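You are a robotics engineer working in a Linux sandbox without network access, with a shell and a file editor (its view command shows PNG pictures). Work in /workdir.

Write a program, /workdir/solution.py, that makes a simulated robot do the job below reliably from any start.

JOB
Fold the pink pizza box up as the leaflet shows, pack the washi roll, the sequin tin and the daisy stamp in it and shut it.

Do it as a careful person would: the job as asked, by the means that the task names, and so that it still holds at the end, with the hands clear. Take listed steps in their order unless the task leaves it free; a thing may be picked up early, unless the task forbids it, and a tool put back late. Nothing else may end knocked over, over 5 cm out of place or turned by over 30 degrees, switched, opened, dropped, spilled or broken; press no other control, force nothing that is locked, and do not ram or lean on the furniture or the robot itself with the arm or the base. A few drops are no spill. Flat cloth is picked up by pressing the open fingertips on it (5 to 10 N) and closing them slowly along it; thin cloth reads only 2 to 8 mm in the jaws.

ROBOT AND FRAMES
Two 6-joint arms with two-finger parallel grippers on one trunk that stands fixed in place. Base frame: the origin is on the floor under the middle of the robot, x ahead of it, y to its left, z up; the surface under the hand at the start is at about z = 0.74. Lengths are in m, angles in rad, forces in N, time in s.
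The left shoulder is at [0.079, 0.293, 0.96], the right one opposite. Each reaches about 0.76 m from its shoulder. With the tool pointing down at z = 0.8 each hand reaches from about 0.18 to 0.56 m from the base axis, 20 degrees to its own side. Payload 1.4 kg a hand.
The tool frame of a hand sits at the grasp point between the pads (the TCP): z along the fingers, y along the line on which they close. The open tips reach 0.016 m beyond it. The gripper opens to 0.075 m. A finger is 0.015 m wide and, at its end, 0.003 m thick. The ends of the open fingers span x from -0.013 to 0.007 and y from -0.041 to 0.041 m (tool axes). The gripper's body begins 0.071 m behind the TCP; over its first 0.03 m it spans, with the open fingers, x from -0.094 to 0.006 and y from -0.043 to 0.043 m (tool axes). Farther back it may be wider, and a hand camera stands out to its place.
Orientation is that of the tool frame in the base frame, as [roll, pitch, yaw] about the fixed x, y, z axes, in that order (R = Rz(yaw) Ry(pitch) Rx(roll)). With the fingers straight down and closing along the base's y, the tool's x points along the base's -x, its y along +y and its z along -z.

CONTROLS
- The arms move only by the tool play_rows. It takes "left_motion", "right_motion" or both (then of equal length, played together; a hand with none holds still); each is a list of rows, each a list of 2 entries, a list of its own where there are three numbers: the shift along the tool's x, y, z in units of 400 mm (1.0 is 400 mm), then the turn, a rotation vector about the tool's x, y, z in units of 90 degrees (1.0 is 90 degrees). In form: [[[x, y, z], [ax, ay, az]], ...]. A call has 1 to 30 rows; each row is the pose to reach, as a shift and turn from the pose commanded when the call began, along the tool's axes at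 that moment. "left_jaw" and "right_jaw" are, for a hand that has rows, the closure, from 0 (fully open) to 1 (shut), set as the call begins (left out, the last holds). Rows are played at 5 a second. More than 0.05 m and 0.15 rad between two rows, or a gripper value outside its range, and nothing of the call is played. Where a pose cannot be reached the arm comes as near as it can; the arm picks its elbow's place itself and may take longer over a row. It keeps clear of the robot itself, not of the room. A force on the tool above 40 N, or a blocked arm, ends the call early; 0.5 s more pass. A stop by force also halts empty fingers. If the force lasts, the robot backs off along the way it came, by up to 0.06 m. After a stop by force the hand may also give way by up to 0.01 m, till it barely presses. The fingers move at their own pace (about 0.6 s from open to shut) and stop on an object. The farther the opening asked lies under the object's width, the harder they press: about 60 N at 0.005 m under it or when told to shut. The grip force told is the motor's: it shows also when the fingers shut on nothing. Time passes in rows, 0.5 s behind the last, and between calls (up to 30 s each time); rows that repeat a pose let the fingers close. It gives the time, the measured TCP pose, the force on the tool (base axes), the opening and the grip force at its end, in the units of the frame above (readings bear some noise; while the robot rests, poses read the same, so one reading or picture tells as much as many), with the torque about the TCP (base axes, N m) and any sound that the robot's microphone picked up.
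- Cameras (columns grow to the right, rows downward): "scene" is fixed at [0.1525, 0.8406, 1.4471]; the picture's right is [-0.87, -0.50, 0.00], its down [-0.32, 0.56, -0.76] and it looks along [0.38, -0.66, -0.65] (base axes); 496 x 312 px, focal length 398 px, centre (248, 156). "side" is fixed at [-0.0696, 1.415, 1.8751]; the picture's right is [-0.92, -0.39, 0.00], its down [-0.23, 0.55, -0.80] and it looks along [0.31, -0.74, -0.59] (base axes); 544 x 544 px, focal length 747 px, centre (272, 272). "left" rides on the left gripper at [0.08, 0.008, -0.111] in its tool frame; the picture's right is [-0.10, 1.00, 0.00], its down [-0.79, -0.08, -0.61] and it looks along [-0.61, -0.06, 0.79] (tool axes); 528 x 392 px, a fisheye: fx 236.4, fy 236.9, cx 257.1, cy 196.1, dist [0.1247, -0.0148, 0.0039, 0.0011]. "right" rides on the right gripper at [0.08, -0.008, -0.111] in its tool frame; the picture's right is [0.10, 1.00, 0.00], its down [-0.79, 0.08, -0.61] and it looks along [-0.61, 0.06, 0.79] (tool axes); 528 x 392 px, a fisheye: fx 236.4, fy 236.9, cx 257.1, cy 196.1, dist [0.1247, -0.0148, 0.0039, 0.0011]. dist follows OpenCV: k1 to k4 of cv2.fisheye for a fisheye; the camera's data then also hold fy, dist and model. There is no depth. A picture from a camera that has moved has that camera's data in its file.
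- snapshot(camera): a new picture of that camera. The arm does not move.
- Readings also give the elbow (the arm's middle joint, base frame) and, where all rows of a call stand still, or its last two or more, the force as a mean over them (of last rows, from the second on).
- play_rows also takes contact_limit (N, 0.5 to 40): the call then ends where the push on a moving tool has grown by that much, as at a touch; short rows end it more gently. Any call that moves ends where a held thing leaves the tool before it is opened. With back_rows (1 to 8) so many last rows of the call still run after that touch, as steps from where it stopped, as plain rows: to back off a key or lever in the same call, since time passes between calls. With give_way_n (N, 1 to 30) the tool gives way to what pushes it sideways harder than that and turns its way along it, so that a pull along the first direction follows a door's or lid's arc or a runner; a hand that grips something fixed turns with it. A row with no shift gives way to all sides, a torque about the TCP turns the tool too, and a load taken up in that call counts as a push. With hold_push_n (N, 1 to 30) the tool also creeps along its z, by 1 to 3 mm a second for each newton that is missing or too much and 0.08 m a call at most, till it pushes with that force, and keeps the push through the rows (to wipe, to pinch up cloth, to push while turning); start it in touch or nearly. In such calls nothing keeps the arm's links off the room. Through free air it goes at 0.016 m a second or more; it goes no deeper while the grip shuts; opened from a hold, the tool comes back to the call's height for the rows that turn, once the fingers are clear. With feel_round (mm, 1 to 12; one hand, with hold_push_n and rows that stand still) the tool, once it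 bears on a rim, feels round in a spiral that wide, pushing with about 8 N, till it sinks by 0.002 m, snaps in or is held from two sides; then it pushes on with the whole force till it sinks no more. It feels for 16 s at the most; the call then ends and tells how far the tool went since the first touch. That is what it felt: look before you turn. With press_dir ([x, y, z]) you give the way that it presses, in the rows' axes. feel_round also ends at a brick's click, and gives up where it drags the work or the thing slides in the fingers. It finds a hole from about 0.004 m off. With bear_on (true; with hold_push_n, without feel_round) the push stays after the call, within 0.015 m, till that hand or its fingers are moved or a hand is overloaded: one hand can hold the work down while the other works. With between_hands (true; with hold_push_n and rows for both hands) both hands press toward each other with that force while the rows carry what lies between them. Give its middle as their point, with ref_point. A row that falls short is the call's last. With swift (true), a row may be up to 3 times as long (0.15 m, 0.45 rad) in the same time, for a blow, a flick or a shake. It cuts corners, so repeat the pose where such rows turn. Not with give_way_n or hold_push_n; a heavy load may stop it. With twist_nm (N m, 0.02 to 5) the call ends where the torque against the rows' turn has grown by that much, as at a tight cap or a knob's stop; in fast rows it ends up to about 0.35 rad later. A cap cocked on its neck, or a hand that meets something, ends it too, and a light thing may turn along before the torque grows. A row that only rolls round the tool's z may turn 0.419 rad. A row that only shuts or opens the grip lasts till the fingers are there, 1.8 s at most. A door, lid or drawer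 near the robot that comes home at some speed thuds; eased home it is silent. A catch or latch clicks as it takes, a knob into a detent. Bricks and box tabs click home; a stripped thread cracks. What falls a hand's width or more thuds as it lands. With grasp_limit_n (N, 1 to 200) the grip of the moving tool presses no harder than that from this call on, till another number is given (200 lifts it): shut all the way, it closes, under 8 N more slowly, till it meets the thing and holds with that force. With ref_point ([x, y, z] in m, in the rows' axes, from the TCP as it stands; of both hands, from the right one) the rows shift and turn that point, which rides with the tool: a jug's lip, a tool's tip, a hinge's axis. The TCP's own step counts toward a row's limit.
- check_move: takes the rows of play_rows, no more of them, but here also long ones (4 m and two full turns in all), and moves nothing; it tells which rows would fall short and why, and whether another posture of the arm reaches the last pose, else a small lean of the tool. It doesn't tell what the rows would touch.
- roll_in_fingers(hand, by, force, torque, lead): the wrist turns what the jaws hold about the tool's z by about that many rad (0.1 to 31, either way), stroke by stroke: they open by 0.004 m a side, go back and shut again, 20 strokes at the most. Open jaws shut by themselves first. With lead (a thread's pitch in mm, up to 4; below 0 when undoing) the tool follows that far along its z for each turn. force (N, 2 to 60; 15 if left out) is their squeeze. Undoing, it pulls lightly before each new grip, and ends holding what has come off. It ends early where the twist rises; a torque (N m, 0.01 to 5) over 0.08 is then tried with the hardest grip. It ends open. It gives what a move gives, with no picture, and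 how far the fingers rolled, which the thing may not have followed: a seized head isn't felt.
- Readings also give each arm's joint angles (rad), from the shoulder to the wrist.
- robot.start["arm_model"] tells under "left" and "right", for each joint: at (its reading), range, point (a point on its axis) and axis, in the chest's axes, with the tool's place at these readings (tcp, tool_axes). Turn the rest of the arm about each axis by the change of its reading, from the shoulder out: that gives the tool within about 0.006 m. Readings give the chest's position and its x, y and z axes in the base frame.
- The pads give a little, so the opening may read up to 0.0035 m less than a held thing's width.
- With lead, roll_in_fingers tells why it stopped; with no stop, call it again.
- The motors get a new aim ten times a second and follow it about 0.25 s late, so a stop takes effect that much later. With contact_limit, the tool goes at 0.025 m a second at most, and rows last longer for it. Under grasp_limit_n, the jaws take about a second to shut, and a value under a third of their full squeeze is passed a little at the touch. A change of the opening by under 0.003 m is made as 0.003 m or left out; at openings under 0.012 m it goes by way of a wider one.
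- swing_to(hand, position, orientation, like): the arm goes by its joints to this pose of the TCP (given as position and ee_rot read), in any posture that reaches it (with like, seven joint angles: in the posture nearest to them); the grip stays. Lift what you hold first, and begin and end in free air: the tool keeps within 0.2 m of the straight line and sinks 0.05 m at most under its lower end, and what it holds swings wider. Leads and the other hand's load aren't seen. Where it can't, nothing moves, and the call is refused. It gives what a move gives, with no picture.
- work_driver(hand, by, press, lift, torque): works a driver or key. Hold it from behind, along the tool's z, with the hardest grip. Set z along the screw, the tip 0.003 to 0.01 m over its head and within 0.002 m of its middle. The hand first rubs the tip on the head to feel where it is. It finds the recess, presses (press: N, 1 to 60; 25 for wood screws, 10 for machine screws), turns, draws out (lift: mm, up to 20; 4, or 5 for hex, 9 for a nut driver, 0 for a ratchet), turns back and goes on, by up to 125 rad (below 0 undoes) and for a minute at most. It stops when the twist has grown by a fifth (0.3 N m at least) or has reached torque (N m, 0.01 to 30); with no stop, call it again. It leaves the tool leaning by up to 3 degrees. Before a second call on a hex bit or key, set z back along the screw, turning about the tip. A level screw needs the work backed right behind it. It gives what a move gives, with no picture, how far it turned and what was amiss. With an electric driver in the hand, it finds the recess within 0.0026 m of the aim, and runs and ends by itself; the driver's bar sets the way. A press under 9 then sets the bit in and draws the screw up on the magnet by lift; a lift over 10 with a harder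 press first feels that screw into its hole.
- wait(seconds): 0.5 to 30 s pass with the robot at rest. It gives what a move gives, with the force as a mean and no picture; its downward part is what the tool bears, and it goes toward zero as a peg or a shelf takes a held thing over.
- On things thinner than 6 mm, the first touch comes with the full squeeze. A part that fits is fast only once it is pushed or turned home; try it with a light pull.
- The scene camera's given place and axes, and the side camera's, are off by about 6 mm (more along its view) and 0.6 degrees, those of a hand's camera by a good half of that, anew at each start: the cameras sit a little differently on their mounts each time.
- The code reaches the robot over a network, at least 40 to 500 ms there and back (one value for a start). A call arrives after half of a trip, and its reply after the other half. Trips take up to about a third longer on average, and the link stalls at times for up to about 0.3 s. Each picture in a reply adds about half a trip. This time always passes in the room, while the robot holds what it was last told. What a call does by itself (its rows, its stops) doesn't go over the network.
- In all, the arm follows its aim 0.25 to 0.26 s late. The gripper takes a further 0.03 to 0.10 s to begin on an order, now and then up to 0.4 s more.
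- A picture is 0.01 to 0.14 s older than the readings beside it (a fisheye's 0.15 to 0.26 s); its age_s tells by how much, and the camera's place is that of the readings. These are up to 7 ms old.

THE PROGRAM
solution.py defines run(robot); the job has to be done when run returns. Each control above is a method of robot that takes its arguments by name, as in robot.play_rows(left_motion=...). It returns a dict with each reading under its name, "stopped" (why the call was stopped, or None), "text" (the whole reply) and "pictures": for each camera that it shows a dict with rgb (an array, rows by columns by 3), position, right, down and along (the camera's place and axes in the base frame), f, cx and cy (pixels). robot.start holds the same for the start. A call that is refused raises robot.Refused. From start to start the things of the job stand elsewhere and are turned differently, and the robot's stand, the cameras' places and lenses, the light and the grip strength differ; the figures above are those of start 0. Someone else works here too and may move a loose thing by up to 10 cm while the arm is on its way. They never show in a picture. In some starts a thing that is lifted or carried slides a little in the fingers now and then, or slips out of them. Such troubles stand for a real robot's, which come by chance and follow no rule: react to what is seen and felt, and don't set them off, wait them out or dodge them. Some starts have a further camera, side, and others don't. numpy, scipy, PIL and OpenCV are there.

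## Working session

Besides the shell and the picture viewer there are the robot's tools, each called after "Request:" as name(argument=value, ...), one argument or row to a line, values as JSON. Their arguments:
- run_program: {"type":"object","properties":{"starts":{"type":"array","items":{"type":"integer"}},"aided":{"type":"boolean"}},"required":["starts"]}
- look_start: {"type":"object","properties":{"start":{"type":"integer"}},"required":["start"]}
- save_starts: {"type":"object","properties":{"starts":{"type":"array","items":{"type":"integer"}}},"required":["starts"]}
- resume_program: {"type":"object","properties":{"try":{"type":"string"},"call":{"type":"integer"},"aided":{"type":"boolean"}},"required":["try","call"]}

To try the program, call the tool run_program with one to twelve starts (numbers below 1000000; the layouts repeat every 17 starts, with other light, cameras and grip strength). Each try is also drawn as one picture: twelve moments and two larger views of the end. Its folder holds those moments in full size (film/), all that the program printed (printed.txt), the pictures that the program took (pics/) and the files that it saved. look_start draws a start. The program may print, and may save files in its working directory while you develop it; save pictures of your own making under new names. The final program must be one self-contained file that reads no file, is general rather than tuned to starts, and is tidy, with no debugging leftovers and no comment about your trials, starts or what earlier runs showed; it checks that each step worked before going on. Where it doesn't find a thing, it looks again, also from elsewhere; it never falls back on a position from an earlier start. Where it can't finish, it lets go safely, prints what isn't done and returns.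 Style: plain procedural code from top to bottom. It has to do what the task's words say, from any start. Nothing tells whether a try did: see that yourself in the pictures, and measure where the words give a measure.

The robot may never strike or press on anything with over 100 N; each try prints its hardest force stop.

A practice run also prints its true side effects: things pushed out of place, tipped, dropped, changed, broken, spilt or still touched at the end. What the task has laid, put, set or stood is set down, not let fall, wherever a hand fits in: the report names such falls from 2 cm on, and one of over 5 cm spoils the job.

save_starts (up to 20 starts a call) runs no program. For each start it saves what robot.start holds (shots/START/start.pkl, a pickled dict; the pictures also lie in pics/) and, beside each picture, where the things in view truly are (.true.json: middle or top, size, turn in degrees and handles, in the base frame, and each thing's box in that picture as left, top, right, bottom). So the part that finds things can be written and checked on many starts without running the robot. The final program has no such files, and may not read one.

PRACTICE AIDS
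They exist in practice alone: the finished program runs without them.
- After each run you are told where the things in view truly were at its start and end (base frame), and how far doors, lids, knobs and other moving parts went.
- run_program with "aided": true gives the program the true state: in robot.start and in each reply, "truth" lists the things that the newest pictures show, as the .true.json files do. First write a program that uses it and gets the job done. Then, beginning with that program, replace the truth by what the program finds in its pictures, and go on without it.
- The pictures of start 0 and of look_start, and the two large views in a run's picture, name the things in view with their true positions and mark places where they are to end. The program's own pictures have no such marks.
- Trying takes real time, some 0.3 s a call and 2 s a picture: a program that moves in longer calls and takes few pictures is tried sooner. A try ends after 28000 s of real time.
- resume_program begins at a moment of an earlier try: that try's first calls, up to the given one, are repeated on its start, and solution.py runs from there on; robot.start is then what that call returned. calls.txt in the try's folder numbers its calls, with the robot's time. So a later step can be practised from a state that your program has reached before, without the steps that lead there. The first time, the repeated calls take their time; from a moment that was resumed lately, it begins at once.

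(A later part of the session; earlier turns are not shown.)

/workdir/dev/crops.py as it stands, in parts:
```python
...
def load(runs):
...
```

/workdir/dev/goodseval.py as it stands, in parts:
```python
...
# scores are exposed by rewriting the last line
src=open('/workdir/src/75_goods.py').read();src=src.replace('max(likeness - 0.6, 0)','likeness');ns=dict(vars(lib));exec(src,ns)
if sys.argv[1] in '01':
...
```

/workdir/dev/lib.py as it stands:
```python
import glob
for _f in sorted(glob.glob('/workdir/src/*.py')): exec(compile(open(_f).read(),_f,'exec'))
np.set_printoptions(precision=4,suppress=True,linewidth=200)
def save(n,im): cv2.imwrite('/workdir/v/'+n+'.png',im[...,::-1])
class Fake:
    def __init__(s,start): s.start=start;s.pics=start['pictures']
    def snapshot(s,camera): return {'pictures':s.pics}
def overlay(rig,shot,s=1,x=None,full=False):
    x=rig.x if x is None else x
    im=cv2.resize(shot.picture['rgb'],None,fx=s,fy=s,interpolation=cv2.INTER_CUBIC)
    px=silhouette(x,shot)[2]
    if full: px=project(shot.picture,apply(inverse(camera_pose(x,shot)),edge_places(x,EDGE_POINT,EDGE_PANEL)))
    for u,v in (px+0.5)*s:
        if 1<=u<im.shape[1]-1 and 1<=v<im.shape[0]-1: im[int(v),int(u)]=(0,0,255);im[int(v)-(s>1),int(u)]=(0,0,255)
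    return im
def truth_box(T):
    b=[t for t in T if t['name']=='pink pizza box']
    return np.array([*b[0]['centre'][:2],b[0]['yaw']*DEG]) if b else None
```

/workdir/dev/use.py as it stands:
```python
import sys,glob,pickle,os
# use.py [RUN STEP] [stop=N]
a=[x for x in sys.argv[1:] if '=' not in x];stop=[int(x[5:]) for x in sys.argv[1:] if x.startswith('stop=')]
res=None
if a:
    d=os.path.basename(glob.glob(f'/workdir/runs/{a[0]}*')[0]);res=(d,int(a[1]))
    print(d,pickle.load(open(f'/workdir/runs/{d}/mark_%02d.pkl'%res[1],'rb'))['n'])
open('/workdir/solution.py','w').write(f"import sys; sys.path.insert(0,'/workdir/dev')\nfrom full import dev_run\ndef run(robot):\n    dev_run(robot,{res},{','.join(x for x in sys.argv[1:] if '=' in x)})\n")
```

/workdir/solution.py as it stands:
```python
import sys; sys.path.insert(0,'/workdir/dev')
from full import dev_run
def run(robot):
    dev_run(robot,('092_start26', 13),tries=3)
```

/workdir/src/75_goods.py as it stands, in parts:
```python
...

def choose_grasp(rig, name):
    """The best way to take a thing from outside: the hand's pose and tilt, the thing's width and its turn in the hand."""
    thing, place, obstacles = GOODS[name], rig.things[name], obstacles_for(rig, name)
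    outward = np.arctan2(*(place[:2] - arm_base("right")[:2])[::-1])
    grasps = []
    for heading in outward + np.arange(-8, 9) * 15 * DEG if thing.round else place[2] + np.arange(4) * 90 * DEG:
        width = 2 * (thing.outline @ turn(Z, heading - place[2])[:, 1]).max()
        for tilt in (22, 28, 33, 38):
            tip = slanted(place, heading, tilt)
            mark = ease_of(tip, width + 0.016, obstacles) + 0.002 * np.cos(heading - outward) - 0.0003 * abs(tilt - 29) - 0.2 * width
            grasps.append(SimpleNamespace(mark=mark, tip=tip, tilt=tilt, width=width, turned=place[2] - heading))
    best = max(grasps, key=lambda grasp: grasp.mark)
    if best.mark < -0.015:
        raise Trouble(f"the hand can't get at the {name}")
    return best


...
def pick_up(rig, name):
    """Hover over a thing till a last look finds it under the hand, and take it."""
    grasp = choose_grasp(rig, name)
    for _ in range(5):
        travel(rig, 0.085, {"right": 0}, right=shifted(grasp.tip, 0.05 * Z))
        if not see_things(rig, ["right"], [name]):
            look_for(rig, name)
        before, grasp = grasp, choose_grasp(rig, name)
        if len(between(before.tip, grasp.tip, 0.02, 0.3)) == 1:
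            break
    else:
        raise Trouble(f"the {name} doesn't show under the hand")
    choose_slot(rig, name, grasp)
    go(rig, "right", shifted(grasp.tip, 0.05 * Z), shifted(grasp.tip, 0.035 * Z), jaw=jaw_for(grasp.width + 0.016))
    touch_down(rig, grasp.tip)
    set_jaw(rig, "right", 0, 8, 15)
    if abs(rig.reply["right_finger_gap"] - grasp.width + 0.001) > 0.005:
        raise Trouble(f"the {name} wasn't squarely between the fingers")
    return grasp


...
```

```bash
cd /workdir; python3 - <<'E'
import sys,pickle; sys.path.insert(0,'dev')
from harness import *
L=pickle.load(open('runs/095_start26/log.pkl','rb'))
for e in L:
    if e['n']<395:
        r=e['r'];print(e['n'],e['name'],[f'{a}:{b}' for a,b in e['stack'][2:5]],e['kw'].get('camera',''),np.round(r.get('right_position',0),3),np.round(r.get('right_joint angles',0),2), [np.round(t['centre'][:2],3) for t in r.get('truth',[]) if t['name']=='goods tray'])
E
cat dev/body.py | head -40
```

```text
358 play_rows ['pack:300', 'set_box_down:291', 'bend:37']  [0.359 0.087 0.782] [1.   0.77 0.   1.61 0.31 1.98 0.74] []
359 play_rows ['pack:300', 'set_box_down:292', 'let_go:60']  [0.359 0.087 0.782] [1.   0.77 0.   1.62 0.31 1.98 0.74] []
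360 play_rows ['pack:300', 'set_box_down:292', 'let_go:61']  [0.358 0.088 0.782] [1.   0.77 0.   1.62 0.31 1.98 0.74] []
361 play_rows ['pack:300', 'set_box_down:292', 'let_go:62']  [0.358 0.088 0.782] [1.   0.77 0.   1.62 0.31 1.98 0.74] []
362 play_rows ['pack:300', 'set_box_down:294', 'travel:122']  [ 0.357 -0.003  0.916] [0.78 0.59 0.   1.3  1.07 1.55 0.03] []
363 snapshot ['pack:300', 'set_box_down:295', 'look:96'] left 0 0 []
364 snapshot ['pack:300', 'set_box_down:295', 'look:96'] right 0 0 []
365 play_rows ['pack:301', 'look_for:142', 'travel:122']  [ 0.329 -0.159  0.986] [0.47 0.18 0.   1.59 1.26 1.56 0.03] [array([ 0.305, -0.247])]
366 snapshot ['pack:301', 'look_for:143', 'see_things:122'] left 0 0 [array([ 0.305, -0.247])]
367 snapshot ['pack:301', 'look_for:143', 'see_things:122'] right 0 0 [array([ 0.305, -0.247])]
368 play_rows ['pack:301', 'look_for:142', 'travel:122']  [ 0.251 -0.196  0.959] [0.48 0.13 0.   1.82 1.37 1.56 0.03] [array([ 0.305, -0.247])]
369 snapshot ['pack:301', 'look_for:143', 'see_things:122'] left 0 0 [array([ 0.305, -0.247])]
370 snapshot ['pack:301', 'look_for:143', 'see_things:122'] right 0 0 [array([ 0.305, -0.247])]
371 play_rows ['pack:303', 'pick_up:219', 'travel:122']  [ 0.231 -0.287  0.811] [-0.16 -0.09  0.    2.65  0.63  1.08 -1.52] [array([ 0.305, -0.247])]
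372 snapshot ['pack:303', 'pick_up:220', 'see_things:122'] right 0 0 [array([ 0.305, -0.247])]
373 play_rows ['pack:303', 'pick_up:219', 'travel:122']  [ 0.192 -0.291  0.843] [ 0.04 -0.18  0.    2.57  0.8   1.46 -0.35] [array([ 0.305, -0.247])]
374 play_rows ['set_jaw:42', 'follow:78', 'play:41']  [ 0.192 -0.29   0.843] [ 0.04 -0.18  0.    2.57  0.8   1.46 -0.34] [array([ 0.305, -0.247])]
375 play_rows ['go:83', 'follow:78', 'play:41']  [ 0.192 -0.29   0.843] [ 0.04 -0.18  0.    2.57  0.8   1.46 -0.34] [array([ 0.305, -0.247])]
376 play_rows ['set_jaw:42', 'follow:78', 'play:41']  [ 0.192 -0.293  0.842] [ 0.04 -0.17  0.    2.57  0.8   1.45 -0.43] [array([ 0.305, -0.247])]
377 play_rows ['go:83', 'follow:78', 'play:41']  [ 0.197 -0.305  0.903] [-0.03 -0.28  0.    2.38  1.1   1.44 -0.52] [array([ 0.305, -0.247])]
378 play_rows ['go:83', 'follow:78', 'play:41']  [ 0.197 -0.306  0.903] [-0.04 -0.28  0.    2.38  1.1   1.44 -0.52] [array([ 0.305, -0.247])]
379 play_rows ['travel:122', 'follow:78', 'play:41']  [ 0.197 -0.306  0.903] [-0.04 -0.28  0.    2.38  1.1   1.44 -0.52] [array([ 0.305, -0.247])]
380 swing_to ['reorder:128', 'ask:18']  [ 0.197 -0.306  0.903] [-0.04 -0.28  0.    2.38  1.1   1.44 -0.52] [array([ 0.305, -0.247])]
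381 play_rows ['go:83', 'follow:78', 'play:41']  [ 0.203 -0.335  0.934] [-0.2  -0.29  0.    2.25  1.23  1.44 -0.68] [array([ 0.305, -0.247])]
382 play_rows ['travel:122', 'follow:78', 'play:41']  [ 0.3   -0.272  0.948] [ 0.1   0.08  0.    1.87  1.22  1.54 -0.04] [array([ 0.305, -0.247])]
383 swing_to ['reorder:128', 'ask:18']  [ 0.3   -0.275  0.945] [0.1  0.1  0.   1.87 1.22 1.57 0.02] [array([ 0.305, -0.247])]
384 play_rows ['travel:122', 'follow:78', 'play:41']  [ 0.299 -0.199  0.966] [0.4  0.16 0.   1.72 1.31 1.58 0.04] [array([ 0.305, -0.247])]
385 snapshot ['take:37', 'ask:18'] scene 0 0 [array([ 0.305, -0.247])]
386 snapshot ['take:37', 'ask:18'] side 0 0 [array([ 0.305, -0.247])]
387 snapshot ['take:37', 'ask:18'] left 0 0 [array([ 0.305, -0.247])]
388 snapshot ['take:37', 'ask:18'] right 0 0 [array([ 0.305, -0.247])]
389 play_rows ['pack:301', 'look_for:142', 'travel:122']  [ 0.256 -0.299  0.97 ] [ 0.   -0.    0.    1.9   1.37  1.58  0.06] [array([ 0.305, -0.247])]
390 snapshot ['pack:301', 'look_for:143', 'see_things:122'] left 0 0 [array([ 0.305, -0.247])]
391 snapshot ['pack:301', 'look_for:143', 'see_things:122'] right 0 0 [array([ 0.305, -0.247])]
392 play_rows ['pack:303', 'pick_up:219', 'travel:122']  [ 0.235 -0.277  0.811] [ 0.35 -0.09  0.    2.64  0.64  2.06  1.63] [array([ 0.305, -0.247])]
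393 snapshot ['pack:303', 'pick_up:220', 'see_things:122'] right 0 0 [array([ 0.305, -0.247])]
394 play_rows ['pack:303', 'pick_up:228', 'go:83']  [ 0.234 -0.277  0.794] [ 0.36 -0.02  0.    2.68  0.54  2.06  1.62] [array([ 0.305, -0.247])]
import sys,glob,pickle; sys.path.insert(0,'/workdir/dev')
from harness import *
best={}
for d in sum((sorted(glob.glob(f'/workdir/runs/{a}*/log.pkl')) for a in sys.argv[1:]),[]):
    for e in pickle.load(open(d,'rb')):
        if e['name']!='play_rows' or 'stack' not in e: continue
        o=e['rig']['ordered'];kw=e['kw']
        st=[s for s in e['stack'] if s[0] not in('do_step','play','ask','follow','<listcomp>','<lambda>')]
        for h in HANDS:
            if h+'_motion' not in kw: continue
            key=(h,)+tuple(s[0] for s in st[:3]);n=len(kw[h+'_motion'])
            for k in sorted({*range(0,n,3),n-1}):
                t=o[h]@pose(np.array(kw[h+'_motion'][k][0])*0.4,spin(np.array(kw[h+'_motion'][k][1])*np.pi/2))@inverse(TIP_TO_TCP)
                c,r=arm_balls(h,t);c=c[:12];r=r[:12]
                g=np.hypot(np.maximum(c[:,0],0),np.maximum(np.abs(c[:,1])-0.2,0))-r;i=g.argmin()
                b=best.setdefault(key,{})
                if g[i]<b.get(d,(1,))[0]: b[d]=(g[i],e['n'],i,c[i],any('body' in str(v) and 'reach' in k2 for k2,v in e['r'].items()))
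for key,b in best.items():
    d=min(b,key=lambda d:b[d][0]);g,c,i,p,_=b[d]
    if g<0.185: print(key,' '.join('%.0f%s'%(v[0]*1e3,'!'*v[4]) for v in b.values()),'|',d.split('/')[-2],c,'ball',i,np.round(p*1e3))
```

```bash
cd /workdir; python3 - <<'E'
s=open('src/75_goods.py').read()
s=s.replace('''def choose_grasp(rig, name):
    """The best way to take a thing from outside: the hand's pose and tilt, the thing's width and its turn in the hand."""
''','''def choose_grasp(rig, name, like=None):
    """The best way to take a thing, by preference like an earlier choice: the hand's pose, the thing's width and its turn in the hand."""
''')
s=s.replace('''    grasps = []
    for heading''','''    liked, grasps = like.heading if like else outward, []
    for heading''')
s=s.replace("0.002 * np.cos(heading - outward)","0.002 * np.cos(heading - liked)")
s=s.replace("tip=tip, tilt=tilt, width=width,","tip=tip, heading=heading, tilt=tilt, width=width,")
s=s.replace("before, grasp = grasp, choose_grasp(rig, name)","before, grasp = grasp, choose_grasp(rig, name, grasp)")
open('src/75_goods.py','w').write(s)
E
grep -n "liked\|like=" src/75_goods.py; cp -r src old/src_096; python3 dev/use.py tries=3
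```

```text
173:def choose_grasp(rig, name, like=None):
177:    liked, grasps = like.heading if like else outward, []
182:            mark = ease_of(tip, width + 0.016, obstacles) + 0.002 * np.cos(heading - liked) - 0.0003 * abs(tilt - 29) - 0.2 * width
```

Request:
run_program(
  starts=[34,35,36,37,38,39,40,41,42,43,44,45],
  aided=true,
)

```text
start 34: the program ran to its end; ended at 1352 s after 478 calls; force stops 0; side effects: none; picture: runs/096_start34/film.png
truly, at the start (base frame, m): pink pizza box middle [0.422, 0.224, 0.741], turned -38.0 degrees; washi roll middle [0.449, -0.203, 0.752], turned 47.0 degrees; pink pizza box inside top [0.423, 0.225, 0.743], turned -38.0 degrees; sequin tin middle [0.412, -0.137, 0.752], turned 59.0 degrees; daisy stamp middle [0.346, -0.103, 0.753], turned 39.0 degrees; pink pizza box inner wall middle [0.331, 0.108, 0.741], turned to 0.0 degrees (shut 90.0, open 0.0); goods tray middle [0.404, -0.146, 0.746], turned 47.0 degrees; pink pizza box wall top middle [0.347, 0.129, 0.741], turned to -0.0 degrees (shut 90.0, open 0.0); pink pizza box left front ear middle [0.284, 0.211, 0.741], turned to -0.0 degrees (shut 90.0, open 0.0); pink pizza box front wall middle [0.364, 0.151, 0.741], turned to -0.0 degrees (shut 90.0, open 0.0); pink pizza box right front ear middle [0.442, 0.087, 0.741], turned to -0.0 degrees (shut 90.0, open 0.0); pink pizza box left side middle [0.343, 0.286, 0.741], turned to -0.0 degrees (shut 90.0, open 0.0); pink pizza box right side middle [0.501, 0.162, 0.741], turned to -0.0 degrees (shut 90.0, open 0.0); pink pizza box left back ear middle [0.4, 0.359, 0.741], turned to 0.0 degrees (shut 90.0, open 0.0); pink pizza box back wall middle [0.479, 0.298, 0.741], turned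 to -0.0 degrees (shut 90.0, open 0.0); pink pizza box right back ear middle [0.558, 0.235, 0.741], turned to 0.0 degrees (shut 90.0, open 0.0)
truly, at the end (base frame, m): pink pizza box middle [0.418, 0.171, 0.741], turned 9.0 degrees; daisy stamp middle [0.447, 0.168, 0.752], turned -5.0 degrees; pink pizza box left back ear middle [0.359, 0.229, 0.766], turned to 89.6 degrees (shut 90.0, open 0.0); pink pizza box left front ear middle [0.381, 0.099, 0.766], turned to 89.6 degrees (shut 90.0, open 0.0); pink pizza box back wall middle [0.407, 0.24, 0.766], turned to 89.8 degrees (shut 90.0, open 0.0); pink pizza box wall top middle [0.428, 0.106, 0.79], turned to 84.4 degrees (shut 90.0, open 0.0); goods tray middle [0.406, -0.144, 0.746], turned 47.0 degrees; pink pizza box front wall middle [0.428, 0.103, 0.766], turned to 89.4 degrees (shut 90.0, open 0.0); pink pizza box inner wall middle [0.427, 0.11, 0.766], turned to 94.7 degrees (shut 90.0, open 0.0); pink pizza box lid flap middle [0.427, 0.113, 0.768], turned to 89.0 degrees (shut 90.0, open 0.0); pink pizza box left side middle [0.342, 0.159, 0.766], turned to 89.3 degrees (shut 90.0, open 0.0); pink pizza box left lid wing middle [0.346, 0.163, 0.77], turned to 88.7 degrees (shut 90.0, open 0.0); pink pizza box lid middle [0.417, 0.176, 0.788], turned to 91.2 degrees (shut 90.0, open 0.0); pink pizza box right front ear middle [0.475, 0.113, 0.766], turned to 89.6 degrees (shut 90.0, open 0.0); pink pizza box right lid wing middle [0.488, 0.185, 0.77], turned to 90.5 degrees (shut 90.0, open 0.0); pink pizza box right side middle [0.494, 0.183, 0.766], turned to 89.3 degrees (shut 90.0, open 0.0)
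truly, parts that move: pink pizza box inner wall turns from 90 (shut) to 0 (open) degrees: 0 at the start, 0 to 112.4 on the way, 94.7 at the end; pink pizza box wall top turns from 90 (shut) to 0 (open) degrees: -0 at the start, -0.4 to 98.2 on the way, 84.4 at the end; pink pizza box left front ear turns from 90 (shut) to 0 (open) degrees: -0 at the start, -11.6 to 148.2 on the way, 89.6 at the end; pink pizza box front wall turns from 90 (shut) to 0 (open) degrees: -0 at the start, -0.3 to 91.3 on the way, 89.4 at the end; pink pizza box right front ear turns from 90 (shut) to 0 (open) degrees: -0 at the start, -11.9 to 148.3 on the way, 89.6 at the end; pink pizza box left side turns from 90 (shut) to 0 (open) degrees: -0 at the start, -0 to 141.9 on the way, 89.3 at the end; pink pizza box right side turns from 90 (shut) to 0 (open) degrees: -0 at the start, -0.1 to 142 on the way, 89.3 at the end; pink pizza box left back ear turns from 90 (shut) to 0 (open) degrees: 0 at the start, -11.9 to 147.8 on the way, 89.6 at the end
all steps done | retries: 0

start 35: the program ran to its end; ended at 1314 s after 477 calls; force stops 0; side effects: none; picture: runs/096_start35/film.png
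truly, at the start (base frame, m): pink pizza box middle [0.448, 0.274, 0.741], turned -7.0 degrees; washi roll middle [0.358, -0.138, 0.752], turned -96.0 degrees; pink pizza box inside top [0.448, 0.276, 0.743], turned -7.0 degrees; sequin tin middle [0.427, -0.169, 0.752], turned -84.0 degrees; daisy stamp middle [0.5, -0.157, 0.753], turned -104.0 degrees; pink pizza box left front ear middle [0.337, 0.192, 0.741], turned to -0.0 degrees (shut 90.0, open 0.0); pink pizza box front wall middle [0.437, 0.182, 0.741], turned to -0.0 degrees (shut 90.0, open 0.0); pink pizza box left side middle [0.348, 0.286, 0.741], turned to -0.0 degrees (shut 90.0, open 0.0); pink pizza box wall top middle [0.434, 0.155, 0.741], turned to -0.0 degrees (shut 90.0, open 0.0); pink pizza box inner wall middle [0.43, 0.128, 0.741], turned to 0.0 degrees (shut 90.0, open 0.0); goods tray middle [0.428, -0.157, 0.746], turned -96.0 degrees; pink pizza box left back ear middle [0.36, 0.378, 0.741], turned to 0.0 degrees (shut 90.0, open 0.0); pink pizza box right front ear middle [0.537, 0.168, 0.741], turned to -0.0 degrees (shut 90.0, open 0.0); pink pizza box back wall middle [0.459, 0.367, 0.741], turned to -0.0 degrees (shut 90.0, open 0.0); pink pizza box right side middle [0.548, 0.262, 0.741], turned to -0.0 degrees (shut 90.0, open 0.0); pink pizza box right back ear middle [0.559, 0.354, 0.741], turned to 0.0 degrees (shut 90.0, open 0.0)
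truly, at the end (base frame, m): pink pizza box middle [0.415, 0.174, 0.741], turned 9.0 degrees; washi roll middle [0.405, 0.21, 0.751], turned -26.0 degrees; pink pizza box inside top [0.415, 0.176, 0.743], turned 9.0 degrees; sequin tin middle [0.392, 0.157, 0.751], turned 11.0 degrees; daisy stamp middle [0.441, 0.169, 0.752], turned 175.0 degrees; pink pizza box left back ear middle [0.355, 0.231, 0.766], turned to 89.6 degrees (shut 90.0, open 0.0); pink pizza box left front ear middle [0.379, 0.101, 0.766], turned to 89.6 degrees (shut 90.0, open 0.0); pink pizza box back wall middle [0.404, 0.242, 0.766], turned to 89.8 degrees (shut 90.0, open 0.0); pink pizza box wall top middle [0.426, 0.109, 0.79], turned to 86.0 degrees (shut 90.0, open 0.0); pink pizza box front wall middle [0.426, 0.106, 0.766], turned to 89.4 degrees (shut 90.0, open 0.0); pink pizza box inner wall middle [0.425, 0.113, 0.766], turned to 93.1 degrees (shut 90.0, open 0.0); pink pizza box right back ear middle [0.453, 0.247, 0.766], turned to 89.6 degrees (shut 90.0, open 0.0); pink pizza box lid flap middle [0.425, 0.116, 0.768], turned to 89.1 degrees (shut 90.0, open 0.0); goods tray middle [0.431, -0.151, 0.746], turned -96.0 degrees; pink pizza box left side middle [0.339, 0.162, 0.766], turned to 89.3 degrees (shut 90.0, open 0.0); pink pizza box left lid wing middle [0.343, 0.165, 0.77], turned to 88.7 degrees (shut 90.0, open 0.0)
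truly, parts that move: pink pizza box left front ear turns from 90 (shut) to 0 (open) degrees: -0 at the start, -11.9 to 147.3 on the way, 89.6 at the end; pink pizza box front wall turns from 90 (shut) to 0 (open) degrees: -0 at the start, -1.2 to 91.1 on the way, 89.4 at the end; pink pizza box left side turns from 90 (shut) to 0 (open) degrees: -0 at the start, -0 to 142 on the way, 89.3 at the end; pink pizza box wall top turns from 90 (shut) to 0 (open) degrees: -0 at the start, -0.3 to 97.6 on the way, 86 at the end; pink pizza box inner wall turns from 90 (shut) to 0 (open) degrees: 0 at the start, 0 to 108.5 on the way, 93.1 at the end; pink pizza box left back ear turns from 90 (shut) to 0 (open) degrees: 0 at the start, -12.2 to 147.9 on the way, 89.6 at the end; pink pizza box right front ear turns from 90 (shut) to 0 (open) degrees: -0 at the start, -11.9 to 148 on the way, 89.6 at the end; pink pizza box back wall turns from 90 (shut) to 0 (open) degrees: -0 at the start, -0.9 to 90.6 on the way, 89.8 at the end
all steps done | retries: 0

start 36: the program ran to its end; ended at 1450 s after 519 calls; force stops 0; side effects: none; picture: runs/096_start36/film.png
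truly, at the start (base frame, m): pink pizza box middle [0.424, 0.111, 0.741], turned 28.0 degrees; washi roll middle [0.486, -0.208, 0.752], turned 128.0 degrees; pink pizza box inside top [0.423, 0.112, 0.743], turned 28.0 degrees; sequin tin middle [0.414, -0.234, 0.752], turned 140.0 degrees; daisy stamp middle [0.37, -0.294, 0.753], turned 120.0 degrees; pink pizza box left side middle [0.335, 0.064, 0.741], turned to -0.0 degrees (shut 90.0, open 0.0); pink pizza box left front ear middle [0.379, -0.02, 0.741], turned to -0.0 degrees (shut 90.0, open 0.0); pink pizza box left back ear middle [0.292, 0.146, 0.741], turned to 0.0 degrees (shut 90.0, open 0.0); pink pizza box front wall middle [0.467, 0.028, 0.741], turned to -0.0 degrees (shut 90.0, open 0.0); pink pizza box back wall middle [0.38, 0.193, 0.741], turned to -0.0 degrees (shut 90.0, open 0.0); pink pizza box left lid wing middle [0.258, 0.232, 0.741], turned to 0.0 degrees (shut 90.0, open 0.0); pink pizza box wall top middle [0.48, 0.004, 0.741], turned to -0.0 degrees (shut 90.0, open 0.0); goods tray middle [0.422, -0.243, 0.746], turned 128.0 degrees; pink pizza box inner wall middle [0.492, -0.02, 0.741], turned to 0.0 degrees (shut 90.0, open 0.0); pink pizza box lid middle [0.339, 0.271, 0.741], turned to 0.0 degrees (shut 90.0, open 0.0); pink pizza box right side middle [0.513, 0.157, 0.741], turned to -0.0 degrees (shut 90.0, open 0.0)
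truly, at the end (base frame, m): pink pizza box middle [0.423, 0.164, 0.741], turned 9.0 degrees; washi roll middle [0.412, 0.2, 0.751], turned -148.0 degrees; sequin tin middle [0.402, 0.148, 0.751], turned -117.0 degrees; daisy stamp middle [0.455, 0.157, 0.752], turned 175.0 degrees; pink pizza box left back ear middle [0.364, 0.222, 0.766], turned to 89.6 degrees (shut 90.0, open 0.0); pink pizza box back wall middle [0.413, 0.233, 0.766], turned to 89.7 degrees (shut 90.0, open 0.0); pink pizza box wall top middle [0.433, 0.099, 0.79], turned to 89.2 degrees (shut 90.0, open 0.0); pink pizza box front wall middle [0.434, 0.096, 0.766], turned to 89.4 degrees (shut 90.0, open 0.0); pink pizza box inner wall middle [0.433, 0.103, 0.766], turned to 90.0 degrees (shut 90.0, open 0.0); pink pizza box lid flap middle [0.432, 0.106, 0.768], turned to 89.0 degrees (shut 90.0, open 0.0); pink pizza box left side middle [0.347, 0.153, 0.766], turned to 89.2 degrees (shut 90.0, open 0.0); pink pizza box left lid wing middle [0.352, 0.156, 0.771], turned to 89.4 degrees (shut 90.0, open 0.0); pink pizza box lid middle [0.423, 0.169, 0.789], turned to 91.1 degrees (shut 90.0, open 0.0); pink pizza box right lid wing middle [0.494, 0.178, 0.771], turned to 88.9 degrees (shut 90.0, open 0.0); goods tray middle [0.421, -0.244, 0.746], turned 128.0 degrees; pink pizza box right side middle [0.499, 0.176, 0.766], turned to 89.2 degrees (shut 90.0, open 0.0)
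truly, parts that move: pink pizza box left side turns from 90 (shut) to 0 (open) degrees: -0 at the start, -0 to 141.5 on the way, 89.2 at the end; pink pizza box left front ear turns from 90 (shut) to 0 (open) degrees: -0 at the start, -10.9 to 148 on the way, 89.6 at the end; pink pizza box left back ear turns from 90 (shut) to 0 (open) degrees: 0 at the start, -11.1 to 147.6 on the way, 89.6 at the end; pink pizza box front wall turns from 90 (shut) to 0 (open) degrees: -0 at the start, -0.5 to 91.2 on the way, 89.4 at the end; pink pizza box back wall turns from 90 (shut) to 0 (open) degrees: -0 at the start, -1.1 to 90.5 on the way, 89.7 at the end; pink pizza box left lid wing turns from 90 (shut) to 0 (open) degrees: 0 at the start, -0.3 to 151.4 on the way, 89.4 at the end; pink pizza box wall top turns from 90 (shut) to 0 (open) degrees: -0 at the start, -0.3 to 97.5 on the way, 89.2 at the end; pink pizza box inner wall turns from 90 (shut) to 0 (open) degrees: 0 at the start, 0 to 107.4 on the way, 90 at the end
all steps done | retries: 1

start 37: the program ran to its end; ended at 1253 s after 459 calls; force stops 0; side effects: none; picture: runs/096_start37/film.png
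truly, at the start (base frame, m): pink pizza box middle [0.443, 0.106, 0.741], turned -74.0 degrees; washi roll middle [0.613, -0.11, 0.752], turned -172.0 degrees; pink pizza box inside top [0.444, 0.106, 0.743], turned -74.0 degrees; sequin tin middle [0.599, -0.185, 0.752], turned -160.0 degrees; daisy stamp middle [0.629, -0.253, 0.753], turned -180.0 degrees; pink pizza box right front ear middle [0.378, -0.017, 0.741], turned to -0.0 degrees (shut 90.0, open 0.0); pink pizza box inner wall middle [0.3, 0.066, 0.741], turned to -0.0 degrees (shut 90.0, open 0.0); pink pizza box wall top middle [0.326, 0.073, 0.741], turned to -0.0 degrees (shut 90.0, open 0.0); pink pizza box front wall middle [0.353, 0.081, 0.741], turned to -0.0 degrees (shut 90.0, open 0.0); pink pizza box left front ear middle [0.324, 0.177, 0.741], turned to -0.0 degrees (shut 90.0, open 0.0); pink pizza box right side middle [0.469, 0.009, 0.741], turned to -0.0 degrees (shut 90.0, open 0.0); goods tray middle [0.611, -0.183, 0.746], turned -172.0 degrees; pink pizza box left side middle [0.416, 0.203, 0.741], turned to -0.0 degrees (shut 90.0, open 0.0); pink pizza box right back ear middle [0.559, 0.034, 0.741], turned to 0.0 degrees (shut 90.0, open 0.0); pink pizza box back wall middle [0.532, 0.131, 0.741], turned to -0.0 degrees (shut 90.0, open 0.0); pink pizza box left back ear middle [0.505, 0.227, 0.741], turned to 0.0 degrees (shut 90.0, open 0.0)
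truly, at the end (base frame, m): pink pizza box middle [0.417, 0.171, 0.741], turned 9.0 degrees; washi roll middle [0.407, 0.208, 0.751], turned -106.0 degrees; pink pizza box inside top [0.417, 0.172, 0.743], turned 9.0 degrees; daisy stamp middle [0.451, 0.163, 0.752], turned 176.0 degrees; pink pizza box left back ear middle [0.358, 0.228, 0.766], turned to 89.6 degrees (shut 90.0, open 0.0); pink pizza box left front ear middle [0.38, 0.098, 0.766], turned to 89.6 degrees (shut 90.0, open 0.0); pink pizza box back wall middle [0.407, 0.239, 0.766], turned to 89.8 degrees (shut 90.0, open 0.0); pink pizza box wall top middle [0.427, 0.105, 0.79], turned to 84.9 degrees (shut 90.0, open 0.0); pink pizza box front wall middle [0.428, 0.102, 0.766], turned to 89.4 degrees (shut 90.0, open 0.0); pink pizza box inner wall middle [0.427, 0.109, 0.766], turned to 94.3 degrees (shut 90.0, open 0.0); pink pizza box lid flap middle [0.426, 0.113, 0.768], turned to 89.0 degrees (shut 90.0, open 0.0); pink pizza box left side middle [0.341, 0.159, 0.766], turned to 89.2 degrees (shut 90.0, open 0.0); pink pizza box left lid wing middle [0.345, 0.162, 0.77], turned to 88.5 degrees (shut 90.0, open 0.0); pink pizza box lid middle [0.417, 0.176, 0.788], turned to 91.1 degrees (shut 90.0, open 0.0); pink pizza box right front ear middle [0.474, 0.113, 0.766], turned to 89.6 degrees (shut 90.0, open 0.0); pink pizza box right lid wing middle [0.488, 0.184, 0.77], turned to 90.0 degrees (shut 90.0, open 0.0)
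truly, parts that move: pink pizza box right front ear turns from 90 (shut) to 0 (open) degrees: -0 at the start, -11.6 to 148.4 on the way, 89.6 at the end; pink pizza box inner wall turns from 90 (shut) to 0 (open) degrees: -0 at the start, -0 to 111.2 on the way, 94.3 at the end; pink pizza box wall top turns from 90 (shut) to 0 (open) degrees: -0 at the start, -0.3 to 97.3 on the way, 84.9 at the end; pink pizza box front wall turns from 90 (shut) to 0 (open) degrees: -0 at the start, -0.9 to 91.8 on the way, 89.4 at the end; pink pizza box left front ear turns from 90 (shut) to 0 (open) degrees: -0 at the start, -11.9 to 147.6 on the way, 89.6 at the end; pink pizza box right side turns from 90 (shut) to 0 (open) degrees: -0 at the start, -0 to 141.9 on the way, 89.2 at the end; pink pizza box left side turns from 90 (shut) to 0 (open) degrees: -0 at the start, -0 to 142 on the way, 89.2 at the end; pink pizza box right back ear turns from 90 (shut) to 0 (open) degrees: 0 at the start, -11.8 to 146 on the way, 89.6 at the end
all steps done | retries: 0

start 38: the program ran to its end; ended at 1331 s after 449 calls; force stops 0; side effects: none; picture: runs/096_start38/film.png
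truly, at the start (base frame, m): pink pizza box middle [0.273, 0.241, 0.741], turned -45.0 degrees; washi roll middle [0.293, -0.051, 0.752], turned -103.0 degrees; pink pizza box inside top [0.274, 0.243, 0.743], turned -45.0 degrees; sequin tin middle [0.357, -0.091, 0.752], turned -91.0 degrees; daisy stamp middle [0.432, -0.088, 0.753], turned -111.0 degrees; pink pizza box back wall middle [0.339, 0.307, 0.741], turned to -0.0 degrees (shut 90.0, open 0.0); pink pizza box right back ear middle [0.41, 0.236, 0.741], turned to 0.0 degrees (shut 90.0, open 0.0); pink pizza box lid middle [0.401, 0.37, 0.741], turned to 0.0 degrees (shut 90.0, open 0.0); pink pizza box right side middle [0.344, 0.17, 0.741], turned to -0.0 degrees (shut 90.0, open 0.0); pink pizza box right lid wing middle [0.467, 0.308, 0.741], turned to 0.0 degrees (shut 90.0, open 0.0); pink pizza box left back ear middle [0.268, 0.378, 0.741], turned to 0.0 degrees (shut 90.0, open 0.0); pink pizza box left side middle [0.202, 0.313, 0.741], turned to -0.0 degrees (shut 90.0, open 0.0); pink pizza box left lid wing middle [0.34, 0.435, 0.741], turned to 0.0 degrees (shut 90.0, open 0.0); goods tray middle [0.36, -0.079, 0.746], turned -103.0 degrees; pink pizza box front wall middle [0.207, 0.176, 0.741], turned to -0.0 degrees (shut 90.0, open 0.0); pink pizza box lid flap middle [0.46, 0.428, 0.741], turned to 0.0 degrees (shut 90.0, open 0.0)
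truly, at the end (base frame, m): pink pizza box middle [0.422, 0.167, 0.741], turned 8.0 degrees; washi roll middle [0.414, 0.208, 0.751], turned -54.0 degrees; pink pizza box inside top [0.422, 0.169, 0.743], turned 8.0 degrees; sequin tin middle [0.395, 0.158, 0.751], turned -11.0 degrees; daisy stamp middle [0.456, 0.161, 0.752], turned 174.0 degrees; goods tray middle [0.363, -0.079, 0.746], turned -103.0 degrees; pink pizza box left back ear middle [0.363, 0.225, 0.766], turned to 89.6 degrees (shut 90.0, open 0.0); pink pizza box back wall middle [0.412, 0.236, 0.766], turned to 89.9 degrees (shut 90.0, open 0.0); pink pizza box wall top middle [0.432, 0.102, 0.79], turned to 86.5 degrees (shut 90.0, open 0.0); pink pizza box front wall middle [0.433, 0.099, 0.766], turned to 89.4 degrees (shut 90.0, open 0.0); pink pizza box right back ear middle [0.462, 0.24, 0.766], turned to 89.6 degrees (shut 90.0, open 0.0); pink pizza box inner wall middle [0.432, 0.106, 0.766], turned to 92.6 degrees (shut 90.0, open 0.0); pink pizza box lid flap middle [0.431, 0.109, 0.768], turned to 89.2 degrees (shut 90.0, open 0.0); pink pizza box lid middle [0.422, 0.172, 0.789], turned to 91.0 degrees (shut 90.0, open 0.0); pink pizza box left side middle [0.346, 0.156, 0.766], turned to 89.2 degrees (shut 90.0, open 0.0); pink pizza box left lid wing middle [0.35, 0.159, 0.77], turned to 88.7 degrees (shut 90.0, open 0.0)
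truly, parts that move: pink pizza box back wall turns from 90 (shut) to 0 (open) degrees: -0 at the start, -0.9 to 90.5 on the way, 89.9 at the end; pink pizza box right back ear turns from 90 (shut) to 0 (open) degrees: 0 at the start, -13.3 to 147 on the way, 89.6 at the end; pink pizza box lid turns from 90 (shut) to 0 (open) degrees: 0 at the start, -1.7 to 91 on the way, 91 at the end; pink pizza box right side turns from 90 (shut) to 0 (open) degrees: -0 at the start, -0 to 142.6 on the way, 89.2 at the end; pink pizza box right lid wing turns from 90 (shut) to 0 (open) degrees: 0 at the start, -0.4 to 152.2 on the way, 90.2 at the end; pink pizza box left back ear turns from 90 (shut) to 0 (open) degrees: 0 at the start, -11.3 to 147.1 on the way, 89.6 at the end; pink pizza box left side turns from 90 (shut) to 0 (open) degrees: -0 at the start, -0 to 141.6 on the way, 89.2 at the end; pink pizza box left lid wing turns from 90 (shut) to 0 (open) degrees: 0 at the start, -1 to 151.3 on the way, 88.7 at the end
all steps done | retries: 0

start 39: the program ran to its end; ended at 1336 s after 488 calls; force stops 0; side effects: none; picture: runs/096_start39/film.png
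truly, at the start (base frame, m): pink pizza box middle [0.51, 0.081, 0.741], turned -46.0 degrees; washi roll middle [0.491, -0.198, 0.752], turned -138.0 degrees; pink pizza box inside top [0.511, 0.082, 0.743], turned -46.0 degrees; sequin tin middle [0.522, -0.267, 0.752], turned -126.0 degrees; daisy stamp middle [0.586, -0.307, 0.753], turned -146.0 degrees; pink pizza box left front ear middle [0.372, 0.088, 0.741], turned to -0.0 degrees (shut 90.0, open 0.0); pink pizza box wall top middle [0.423, -0.002, 0.741], turned to -0.0 degrees (shut 90.0, open 0.0); pink pizza box inner wall middle [0.403, -0.021, 0.741], turned to 0.0 degrees (shut 90.0, open 0.0); pink pizza box left side middle [0.441, 0.154, 0.741], turned to -0.0 degrees (shut 90.0, open 0.0); pink pizza box front wall middle [0.443, 0.017, 0.741], turned to -0.0 degrees (shut 90.0, open 0.0); pink pizza box left back ear middle [0.508, 0.218, 0.741], turned to 0.0 degrees (shut 90.0, open 0.0); pink pizza box right front ear middle [0.511, -0.057, 0.741], turned to -0.0 degrees (shut 90.0, open 0.0); pink pizza box back wall middle [0.578, 0.145, 0.741], turned to -0.0 degrees (shut 90.0, open 0.0); pink pizza box right side middle [0.58, 0.008, 0.741], turned to -0.0 degrees (shut 90.0, open 0.0); goods tray middle [0.531, -0.259, 0.746], turned -138.0 degrees; pink pizza box left lid wing middle [0.581, 0.273, 0.741], turned to 0.0 degrees (shut 90.0, open 0.0)
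truly, at the end (base frame, m): pink pizza box middle [0.418, 0.175, 0.741], turned 9.0 degrees; washi roll middle [0.405, 0.215, 0.751], turned -52.0 degrees; pink pizza box inside top [0.417, 0.177, 0.743], turned 9.0 degrees; sequin tin middle [0.391, 0.164, 0.751], turned -15.0 degrees; daisy stamp middle [0.445, 0.166, 0.752], turned 174.0 degrees; pink pizza box left back ear middle [0.358, 0.232, 0.766], turned to 89.4 degrees (shut 90.0, open 0.0); pink pizza box left front ear middle [0.382, 0.103, 0.766], turned to 89.6 degrees (shut 90.0, open 0.0); pink pizza box back wall middle [0.406, 0.245, 0.766], turned to 87.3 degrees (shut 90.0, open 0.0); pink pizza box wall top middle [0.429, 0.11, 0.79], turned to 87.2 degrees (shut 90.0, open 0.0); pink pizza box front wall middle [0.429, 0.107, 0.766], turned to 89.4 degrees (shut 90.0, open 0.0); pink pizza box inner wall middle [0.428, 0.114, 0.766], turned to 91.9 degrees (shut 90.0, open 0.0); pink pizza box lid flap middle [0.427, 0.118, 0.77], turned to 87.1 degrees (shut 90.0, open 0.0); pink pizza box right back ear middle [0.456, 0.249, 0.766], turned to 89.4 degrees (shut 90.0, open 0.0); pink pizza box lid middle [0.417, 0.182, 0.79], turned to 92.5 degrees (shut 90.0, open 0.0); pink pizza box left side middle [0.342, 0.163, 0.766], turned to 89.2 degrees (shut 90.0, open 0.0); pink pizza box left lid wing middle [0.346, 0.168, 0.772], turned to 88.6 degrees (shut 90.0, open 0.0)
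truly, parts that move: pink pizza box left front ear turns from 90 (shut) to 0 (open) degrees: -0 at the start, -11.8 to 148.8 on the way, 89.6 at the end; pink pizza box wall top turns from 90 (shut) to 0 (open) degrees: -0 at the start, -0.3 to 97.6 on the way, 87.2 at the end; pink pizza box inner wall turns from 90 (shut) to 0 (open) degrees: 0 at the start, 0 to 106.9 on the way, 91.9 at the end; pink pizza box left side turns from 90 (shut) to 0 (open) degrees: -0 at the start, -0 to 142 on the way, 89.2 at the end; pink pizza box front wall turns from 90 (shut) to 0 (open) degrees: -0 at the start, -0.1 to 91.1 on the way, 89.4 at the end; pink pizza box left back ear turns from 90 (shut) to 0 (open) degrees: 0 at the start, -12.1 to 148 on the way, 89.4 at the end; pink pizza box right front ear turns from 90 (shut) to 0 (open) degrees: -0 at the start, -12 to 147.7 on the way, 89.6 at the end; pink pizza box back wall turns from 90 (shut) to 0 (open) degrees: -0 at the start, -9.2 to 90.5 on the way, 87.3 at the end
all steps done | retries: 1

start 40: the program ran to its end; ended at 1290 s after 463 calls; force stops 0; side effects: none; picture: runs/096_start40/film.png
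truly, at the start (base frame, m): pink pizza box middle [0.466, 0.123, 0.741], turned -88.0 degrees; washi roll middle [0.392, -0.301, 0.752], turned -34.0 degrees; pink pizza box inside top [0.467, 0.123, 0.743], turned -88.0 degrees; sequin tin middle [0.453, -0.255, 0.752], turned -22.0 degrees; daisy stamp middle [0.477, -0.185, 0.753], turned -42.0 degrees; pink pizza box inner wall middle [0.318, 0.117, 0.741], turned to 0.0 degrees (shut 90.0, open 0.0); pink pizza box right front ear middle [0.375, 0.019, 0.741], turned to -0.0 degrees (shut 90.0, open 0.0); pink pizza box wall top middle [0.345, 0.118, 0.741], turned to -0.0 degrees (shut 90.0, open 0.0); goods tray middle [0.443, -0.249, 0.746], turned -34.0 degrees; pink pizza box front wall middle [0.373, 0.119, 0.741], turned to -0.0 degrees (shut 90.0, open 0.0); pink pizza box right side middle [0.47, 0.023, 0.741], turned to -0.0 degrees (shut 90.0, open 0.0); pink pizza box left front ear middle [0.367, 0.22, 0.741], turned to -0.0 degrees (shut 90.0, open 0.0); pink pizza box left side middle [0.462, 0.224, 0.741], turned to -0.0 degrees (shut 90.0, open 0.0); pink pizza box right back ear middle [0.563, 0.027, 0.741], turned to 0.0 degrees (shut 90.0, open 0.0); pink pizza box back wall middle [0.559, 0.127, 0.741], turned to -0.0 degrees (shut 90.0, open 0.0); pink pizza box left back ear middle [0.554, 0.228, 0.741], turned to 0.0 degrees (shut 90.0, open 0.0)
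truly, at the end (base frame, m): pink pizza box middle [0.421, 0.171, 0.741], turned 9.0 degrees; pink pizza box inside top [0.42, 0.173, 0.743], turned 9.0 degrees; daisy stamp middle [0.45, 0.164, 0.752], turned -5.0 degrees; pink pizza box left back ear middle [0.362, 0.229, 0.766], turned to 89.6 degrees (shut 90.0, open 0.0); pink pizza box left front ear middle [0.383, 0.099, 0.766], turned to 89.6 degrees (shut 90.0, open 0.0); pink pizza box back wall middle [0.411, 0.239, 0.766], turned to 89.9 degrees (shut 90.0, open 0.0); pink pizza box wall top middle [0.43, 0.106, 0.79], turned to 86.3 degrees (shut 90.0, open 0.0); pink pizza box front wall middle [0.431, 0.102, 0.766], turned to 89.4 degrees (shut 90.0, open 0.0); pink pizza box inner wall middle [0.43, 0.109, 0.766], turned to 92.8 degrees (shut 90.0, open 0.0); pink pizza box lid flap middle [0.429, 0.113, 0.768], turned to 89.2 degrees (shut 90.0, open 0.0); pink pizza box left side middle [0.345, 0.16, 0.766], turned to 89.2 degrees (shut 90.0, open 0.0); pink pizza box left lid wing middle [0.349, 0.163, 0.77], turned to 88.5 degrees (shut 90.0, open 0.0); pink pizza box lid middle [0.42, 0.176, 0.789], turned to 91.0 degrees (shut 90.0, open 0.0); pink pizza box right front ear middle [0.478, 0.113, 0.766], turned to 89.6 degrees (shut 90.0, open 0.0); pink pizza box right side middle [0.497, 0.182, 0.766], turned to 89.2 degrees (shut 90.0, open 0.0); goods tray middle [0.444, -0.249, 0.746], turned -34.0 degrees
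truly, parts that move: pink pizza box inner wall turns from 90 (shut) to 0 (open) degrees: 0 at the start, 0 to 109.9 on the way, 92.8 at the end; pink pizza box right front ear turns from 90 (shut) to 0 (open) degrees: -0 at the start, -12 to 148.4 on the way, 89.6 at the end; pink pizza box wall top turns from 90 (shut) to 0 (open) degrees: -0 at the start, -0.4 to 95.8 on the way, 86.3 at the end; pink pizza box front wall turns from 90 (shut) to 0 (open) degrees: -0 at the start, -1.2 to 92.2 on the way, 89.4 at the end; pink pizza box right side turns from 90 (shut) to 0 (open) degrees: -0 at the start, -0 to 142.1 on the way, 89.2 at the end; pink pizza box left front ear turns from 90 (shut) to 0 (open) degrees: -0 at the start, -10.6 to 142.3 on the way, 89.6 at the end; pink pizza box left side turns from 90 (shut) to 0 (open) degrees: -0 at the start, -0 to 141.4 on the way, 89.2 at the end; pink pizza box right back ear turns from 90 (shut) to 0 (open) degrees: 0 at the start, -12.3 to 148.2 on the way, 89.6 at the end
all steps done | retries: 0

start 41: the program ran to its end; ended at 1296 s after 465 calls; force stops 0; side effects: none; picture: runs/096_start41/film.png
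truly, at the start (base frame, m): pink pizza box middle [0.383, 0.184, 0.741], turned -71.0 degrees; washi roll middle [0.404, -0.13, 0.752], turned 86.0 degrees; pink pizza box inside top [0.384, 0.185, 0.743], turned -71.0 degrees; sequin tin middle [0.334, -0.101, 0.752], turned 98.0 degrees; daisy stamp middle [0.26, -0.116, 0.753], turned 78.0 degrees; goods tray middle [0.333, -0.113, 0.746], turned 86.0 degrees; pink pizza box right front ear middle [0.326, 0.058, 0.741], turned to -0.0 degrees (shut 90.0, open 0.0); pink pizza box front wall middle [0.294, 0.153, 0.741], turned to -0.0 degrees (shut 90.0, open 0.0); pink pizza box wall top middle [0.269, 0.144, 0.741], turned to -0.0 degrees (shut 90.0, open 0.0); pink pizza box inner wall middle [0.243, 0.136, 0.741], turned to 0.0 degrees (shut 90.0, open 0.0); pink pizza box left front ear middle [0.26, 0.248, 0.741], turned to -0.0 degrees (shut 90.0, open 0.0); pink pizza box right side middle [0.416, 0.089, 0.741], turned to -0.0 degrees (shut 90.0, open 0.0); pink pizza box left side middle [0.349, 0.279, 0.741], turned to -0.0 degrees (shut 90.0, open 0.0); pink pizza box back wall middle [0.471, 0.215, 0.741], turned to -0.0 degrees (shut 90.0, open 0.0); pink pizza box right back ear middle [0.503, 0.12, 0.741], turned to 0.0 degrees (shut 90.0, open 0.0); pink pizza box left back ear middle [0.437, 0.309, 0.741], turned to 0.0 degrees (shut 90.0, open 0.0)
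truly, at the end (base frame, m): pink pizza box middle [0.417, 0.167, 0.741], turned 8.0 degrees; washi roll middle [0.408, 0.208, 0.751], turned 160.0 degrees; sequin tin middle [0.392, 0.157, 0.751], turned 177.0 degrees; daisy stamp middle [0.45, 0.16, 0.752], turned -7.0 degrees; goods tray middle [0.333, -0.111, 0.746], turned 86.0 degrees; pink pizza box left back ear middle [0.358, 0.225, 0.766], turned to 89.6 degrees (shut 90.0, open 0.0); pink pizza box back wall middle [0.407, 0.236, 0.766], turned to 89.9 degrees (shut 90.0, open 0.0); pink pizza box wall top middle [0.427, 0.102, 0.79], turned to 86.8 degrees (shut 90.0, open 0.0); pink pizza box front wall middle [0.427, 0.099, 0.766], turned to 89.4 degrees (shut 90.0, open 0.0); pink pizza box inner wall middle [0.426, 0.106, 0.766], turned to 92.3 degrees (shut 90.0, open 0.0); pink pizza box lid flap middle [0.426, 0.109, 0.768], turned to 89.0 degrees (shut 90.0, open 0.0); pink pizza box right back ear middle [0.457, 0.24, 0.766], turned to 89.6 degrees (shut 90.0, open 0.0); pink pizza box left side middle [0.341, 0.156, 0.766], turned to 89.3 degrees (shut 90.0, open 0.0); pink pizza box left lid wing middle [0.345, 0.159, 0.77], turned to 88.0 degrees (shut 90.0, open 0.0); pink pizza box lid middle [0.416, 0.172, 0.788], turned to 91.2 degrees (shut 90.0, open 0.0); pink pizza box right lid wing middle [0.488, 0.18, 0.77], turned to 90.6 degrees (shut 90.0, open 0.0)
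truly, parts that move: pink pizza box right front ear turns from 90 (shut) to 0 (open) degrees: -0 at the start, -12.5 to 148 on the way, 89.6 at the end; pink pizza box front wall turns from 90 (shut) to 0 (open) degrees: -0 at the start, -0.2 to 91.2 on the way, 89.4 at the end; pink pizza box wall top turns from 90 (shut) to 0 (open) degrees: -0 at the start, -0.3 to 97.6 on the way, 86.8 at the end; pink pizza box inner wall turns from 90 (shut) to 0 (open) degrees: 0 at the start, 0 to 106.2 on the way, 92.3 at the end; pink pizza box left front ear turns from 90 (shut) to 0 (open) degrees: -0 at the start, -11.3 to 148.7 on the way, 89.6 at the end; pink pizza box right side turns from 90 (shut) to 0 (open) degrees: -0 at the start, -0 to 142.3 on the way, 89.3 at the end; pink pizza box left side turns from 90 (shut) to 0 (open) degrees: -0 at the start, -0 to 141.7 on the way, 89.3 at the end; pink pizza box back wall turns from 90 (shut) to 0 (open) degrees: -0 at the start, -0.9 to 90.6 on the way, 89.9 at the end
all steps done | retries: 1

start 42: the program ran to its end; ended at 886 s after 325 calls; force stops 0; side effects: none; picture: runs/096_start42/film.png
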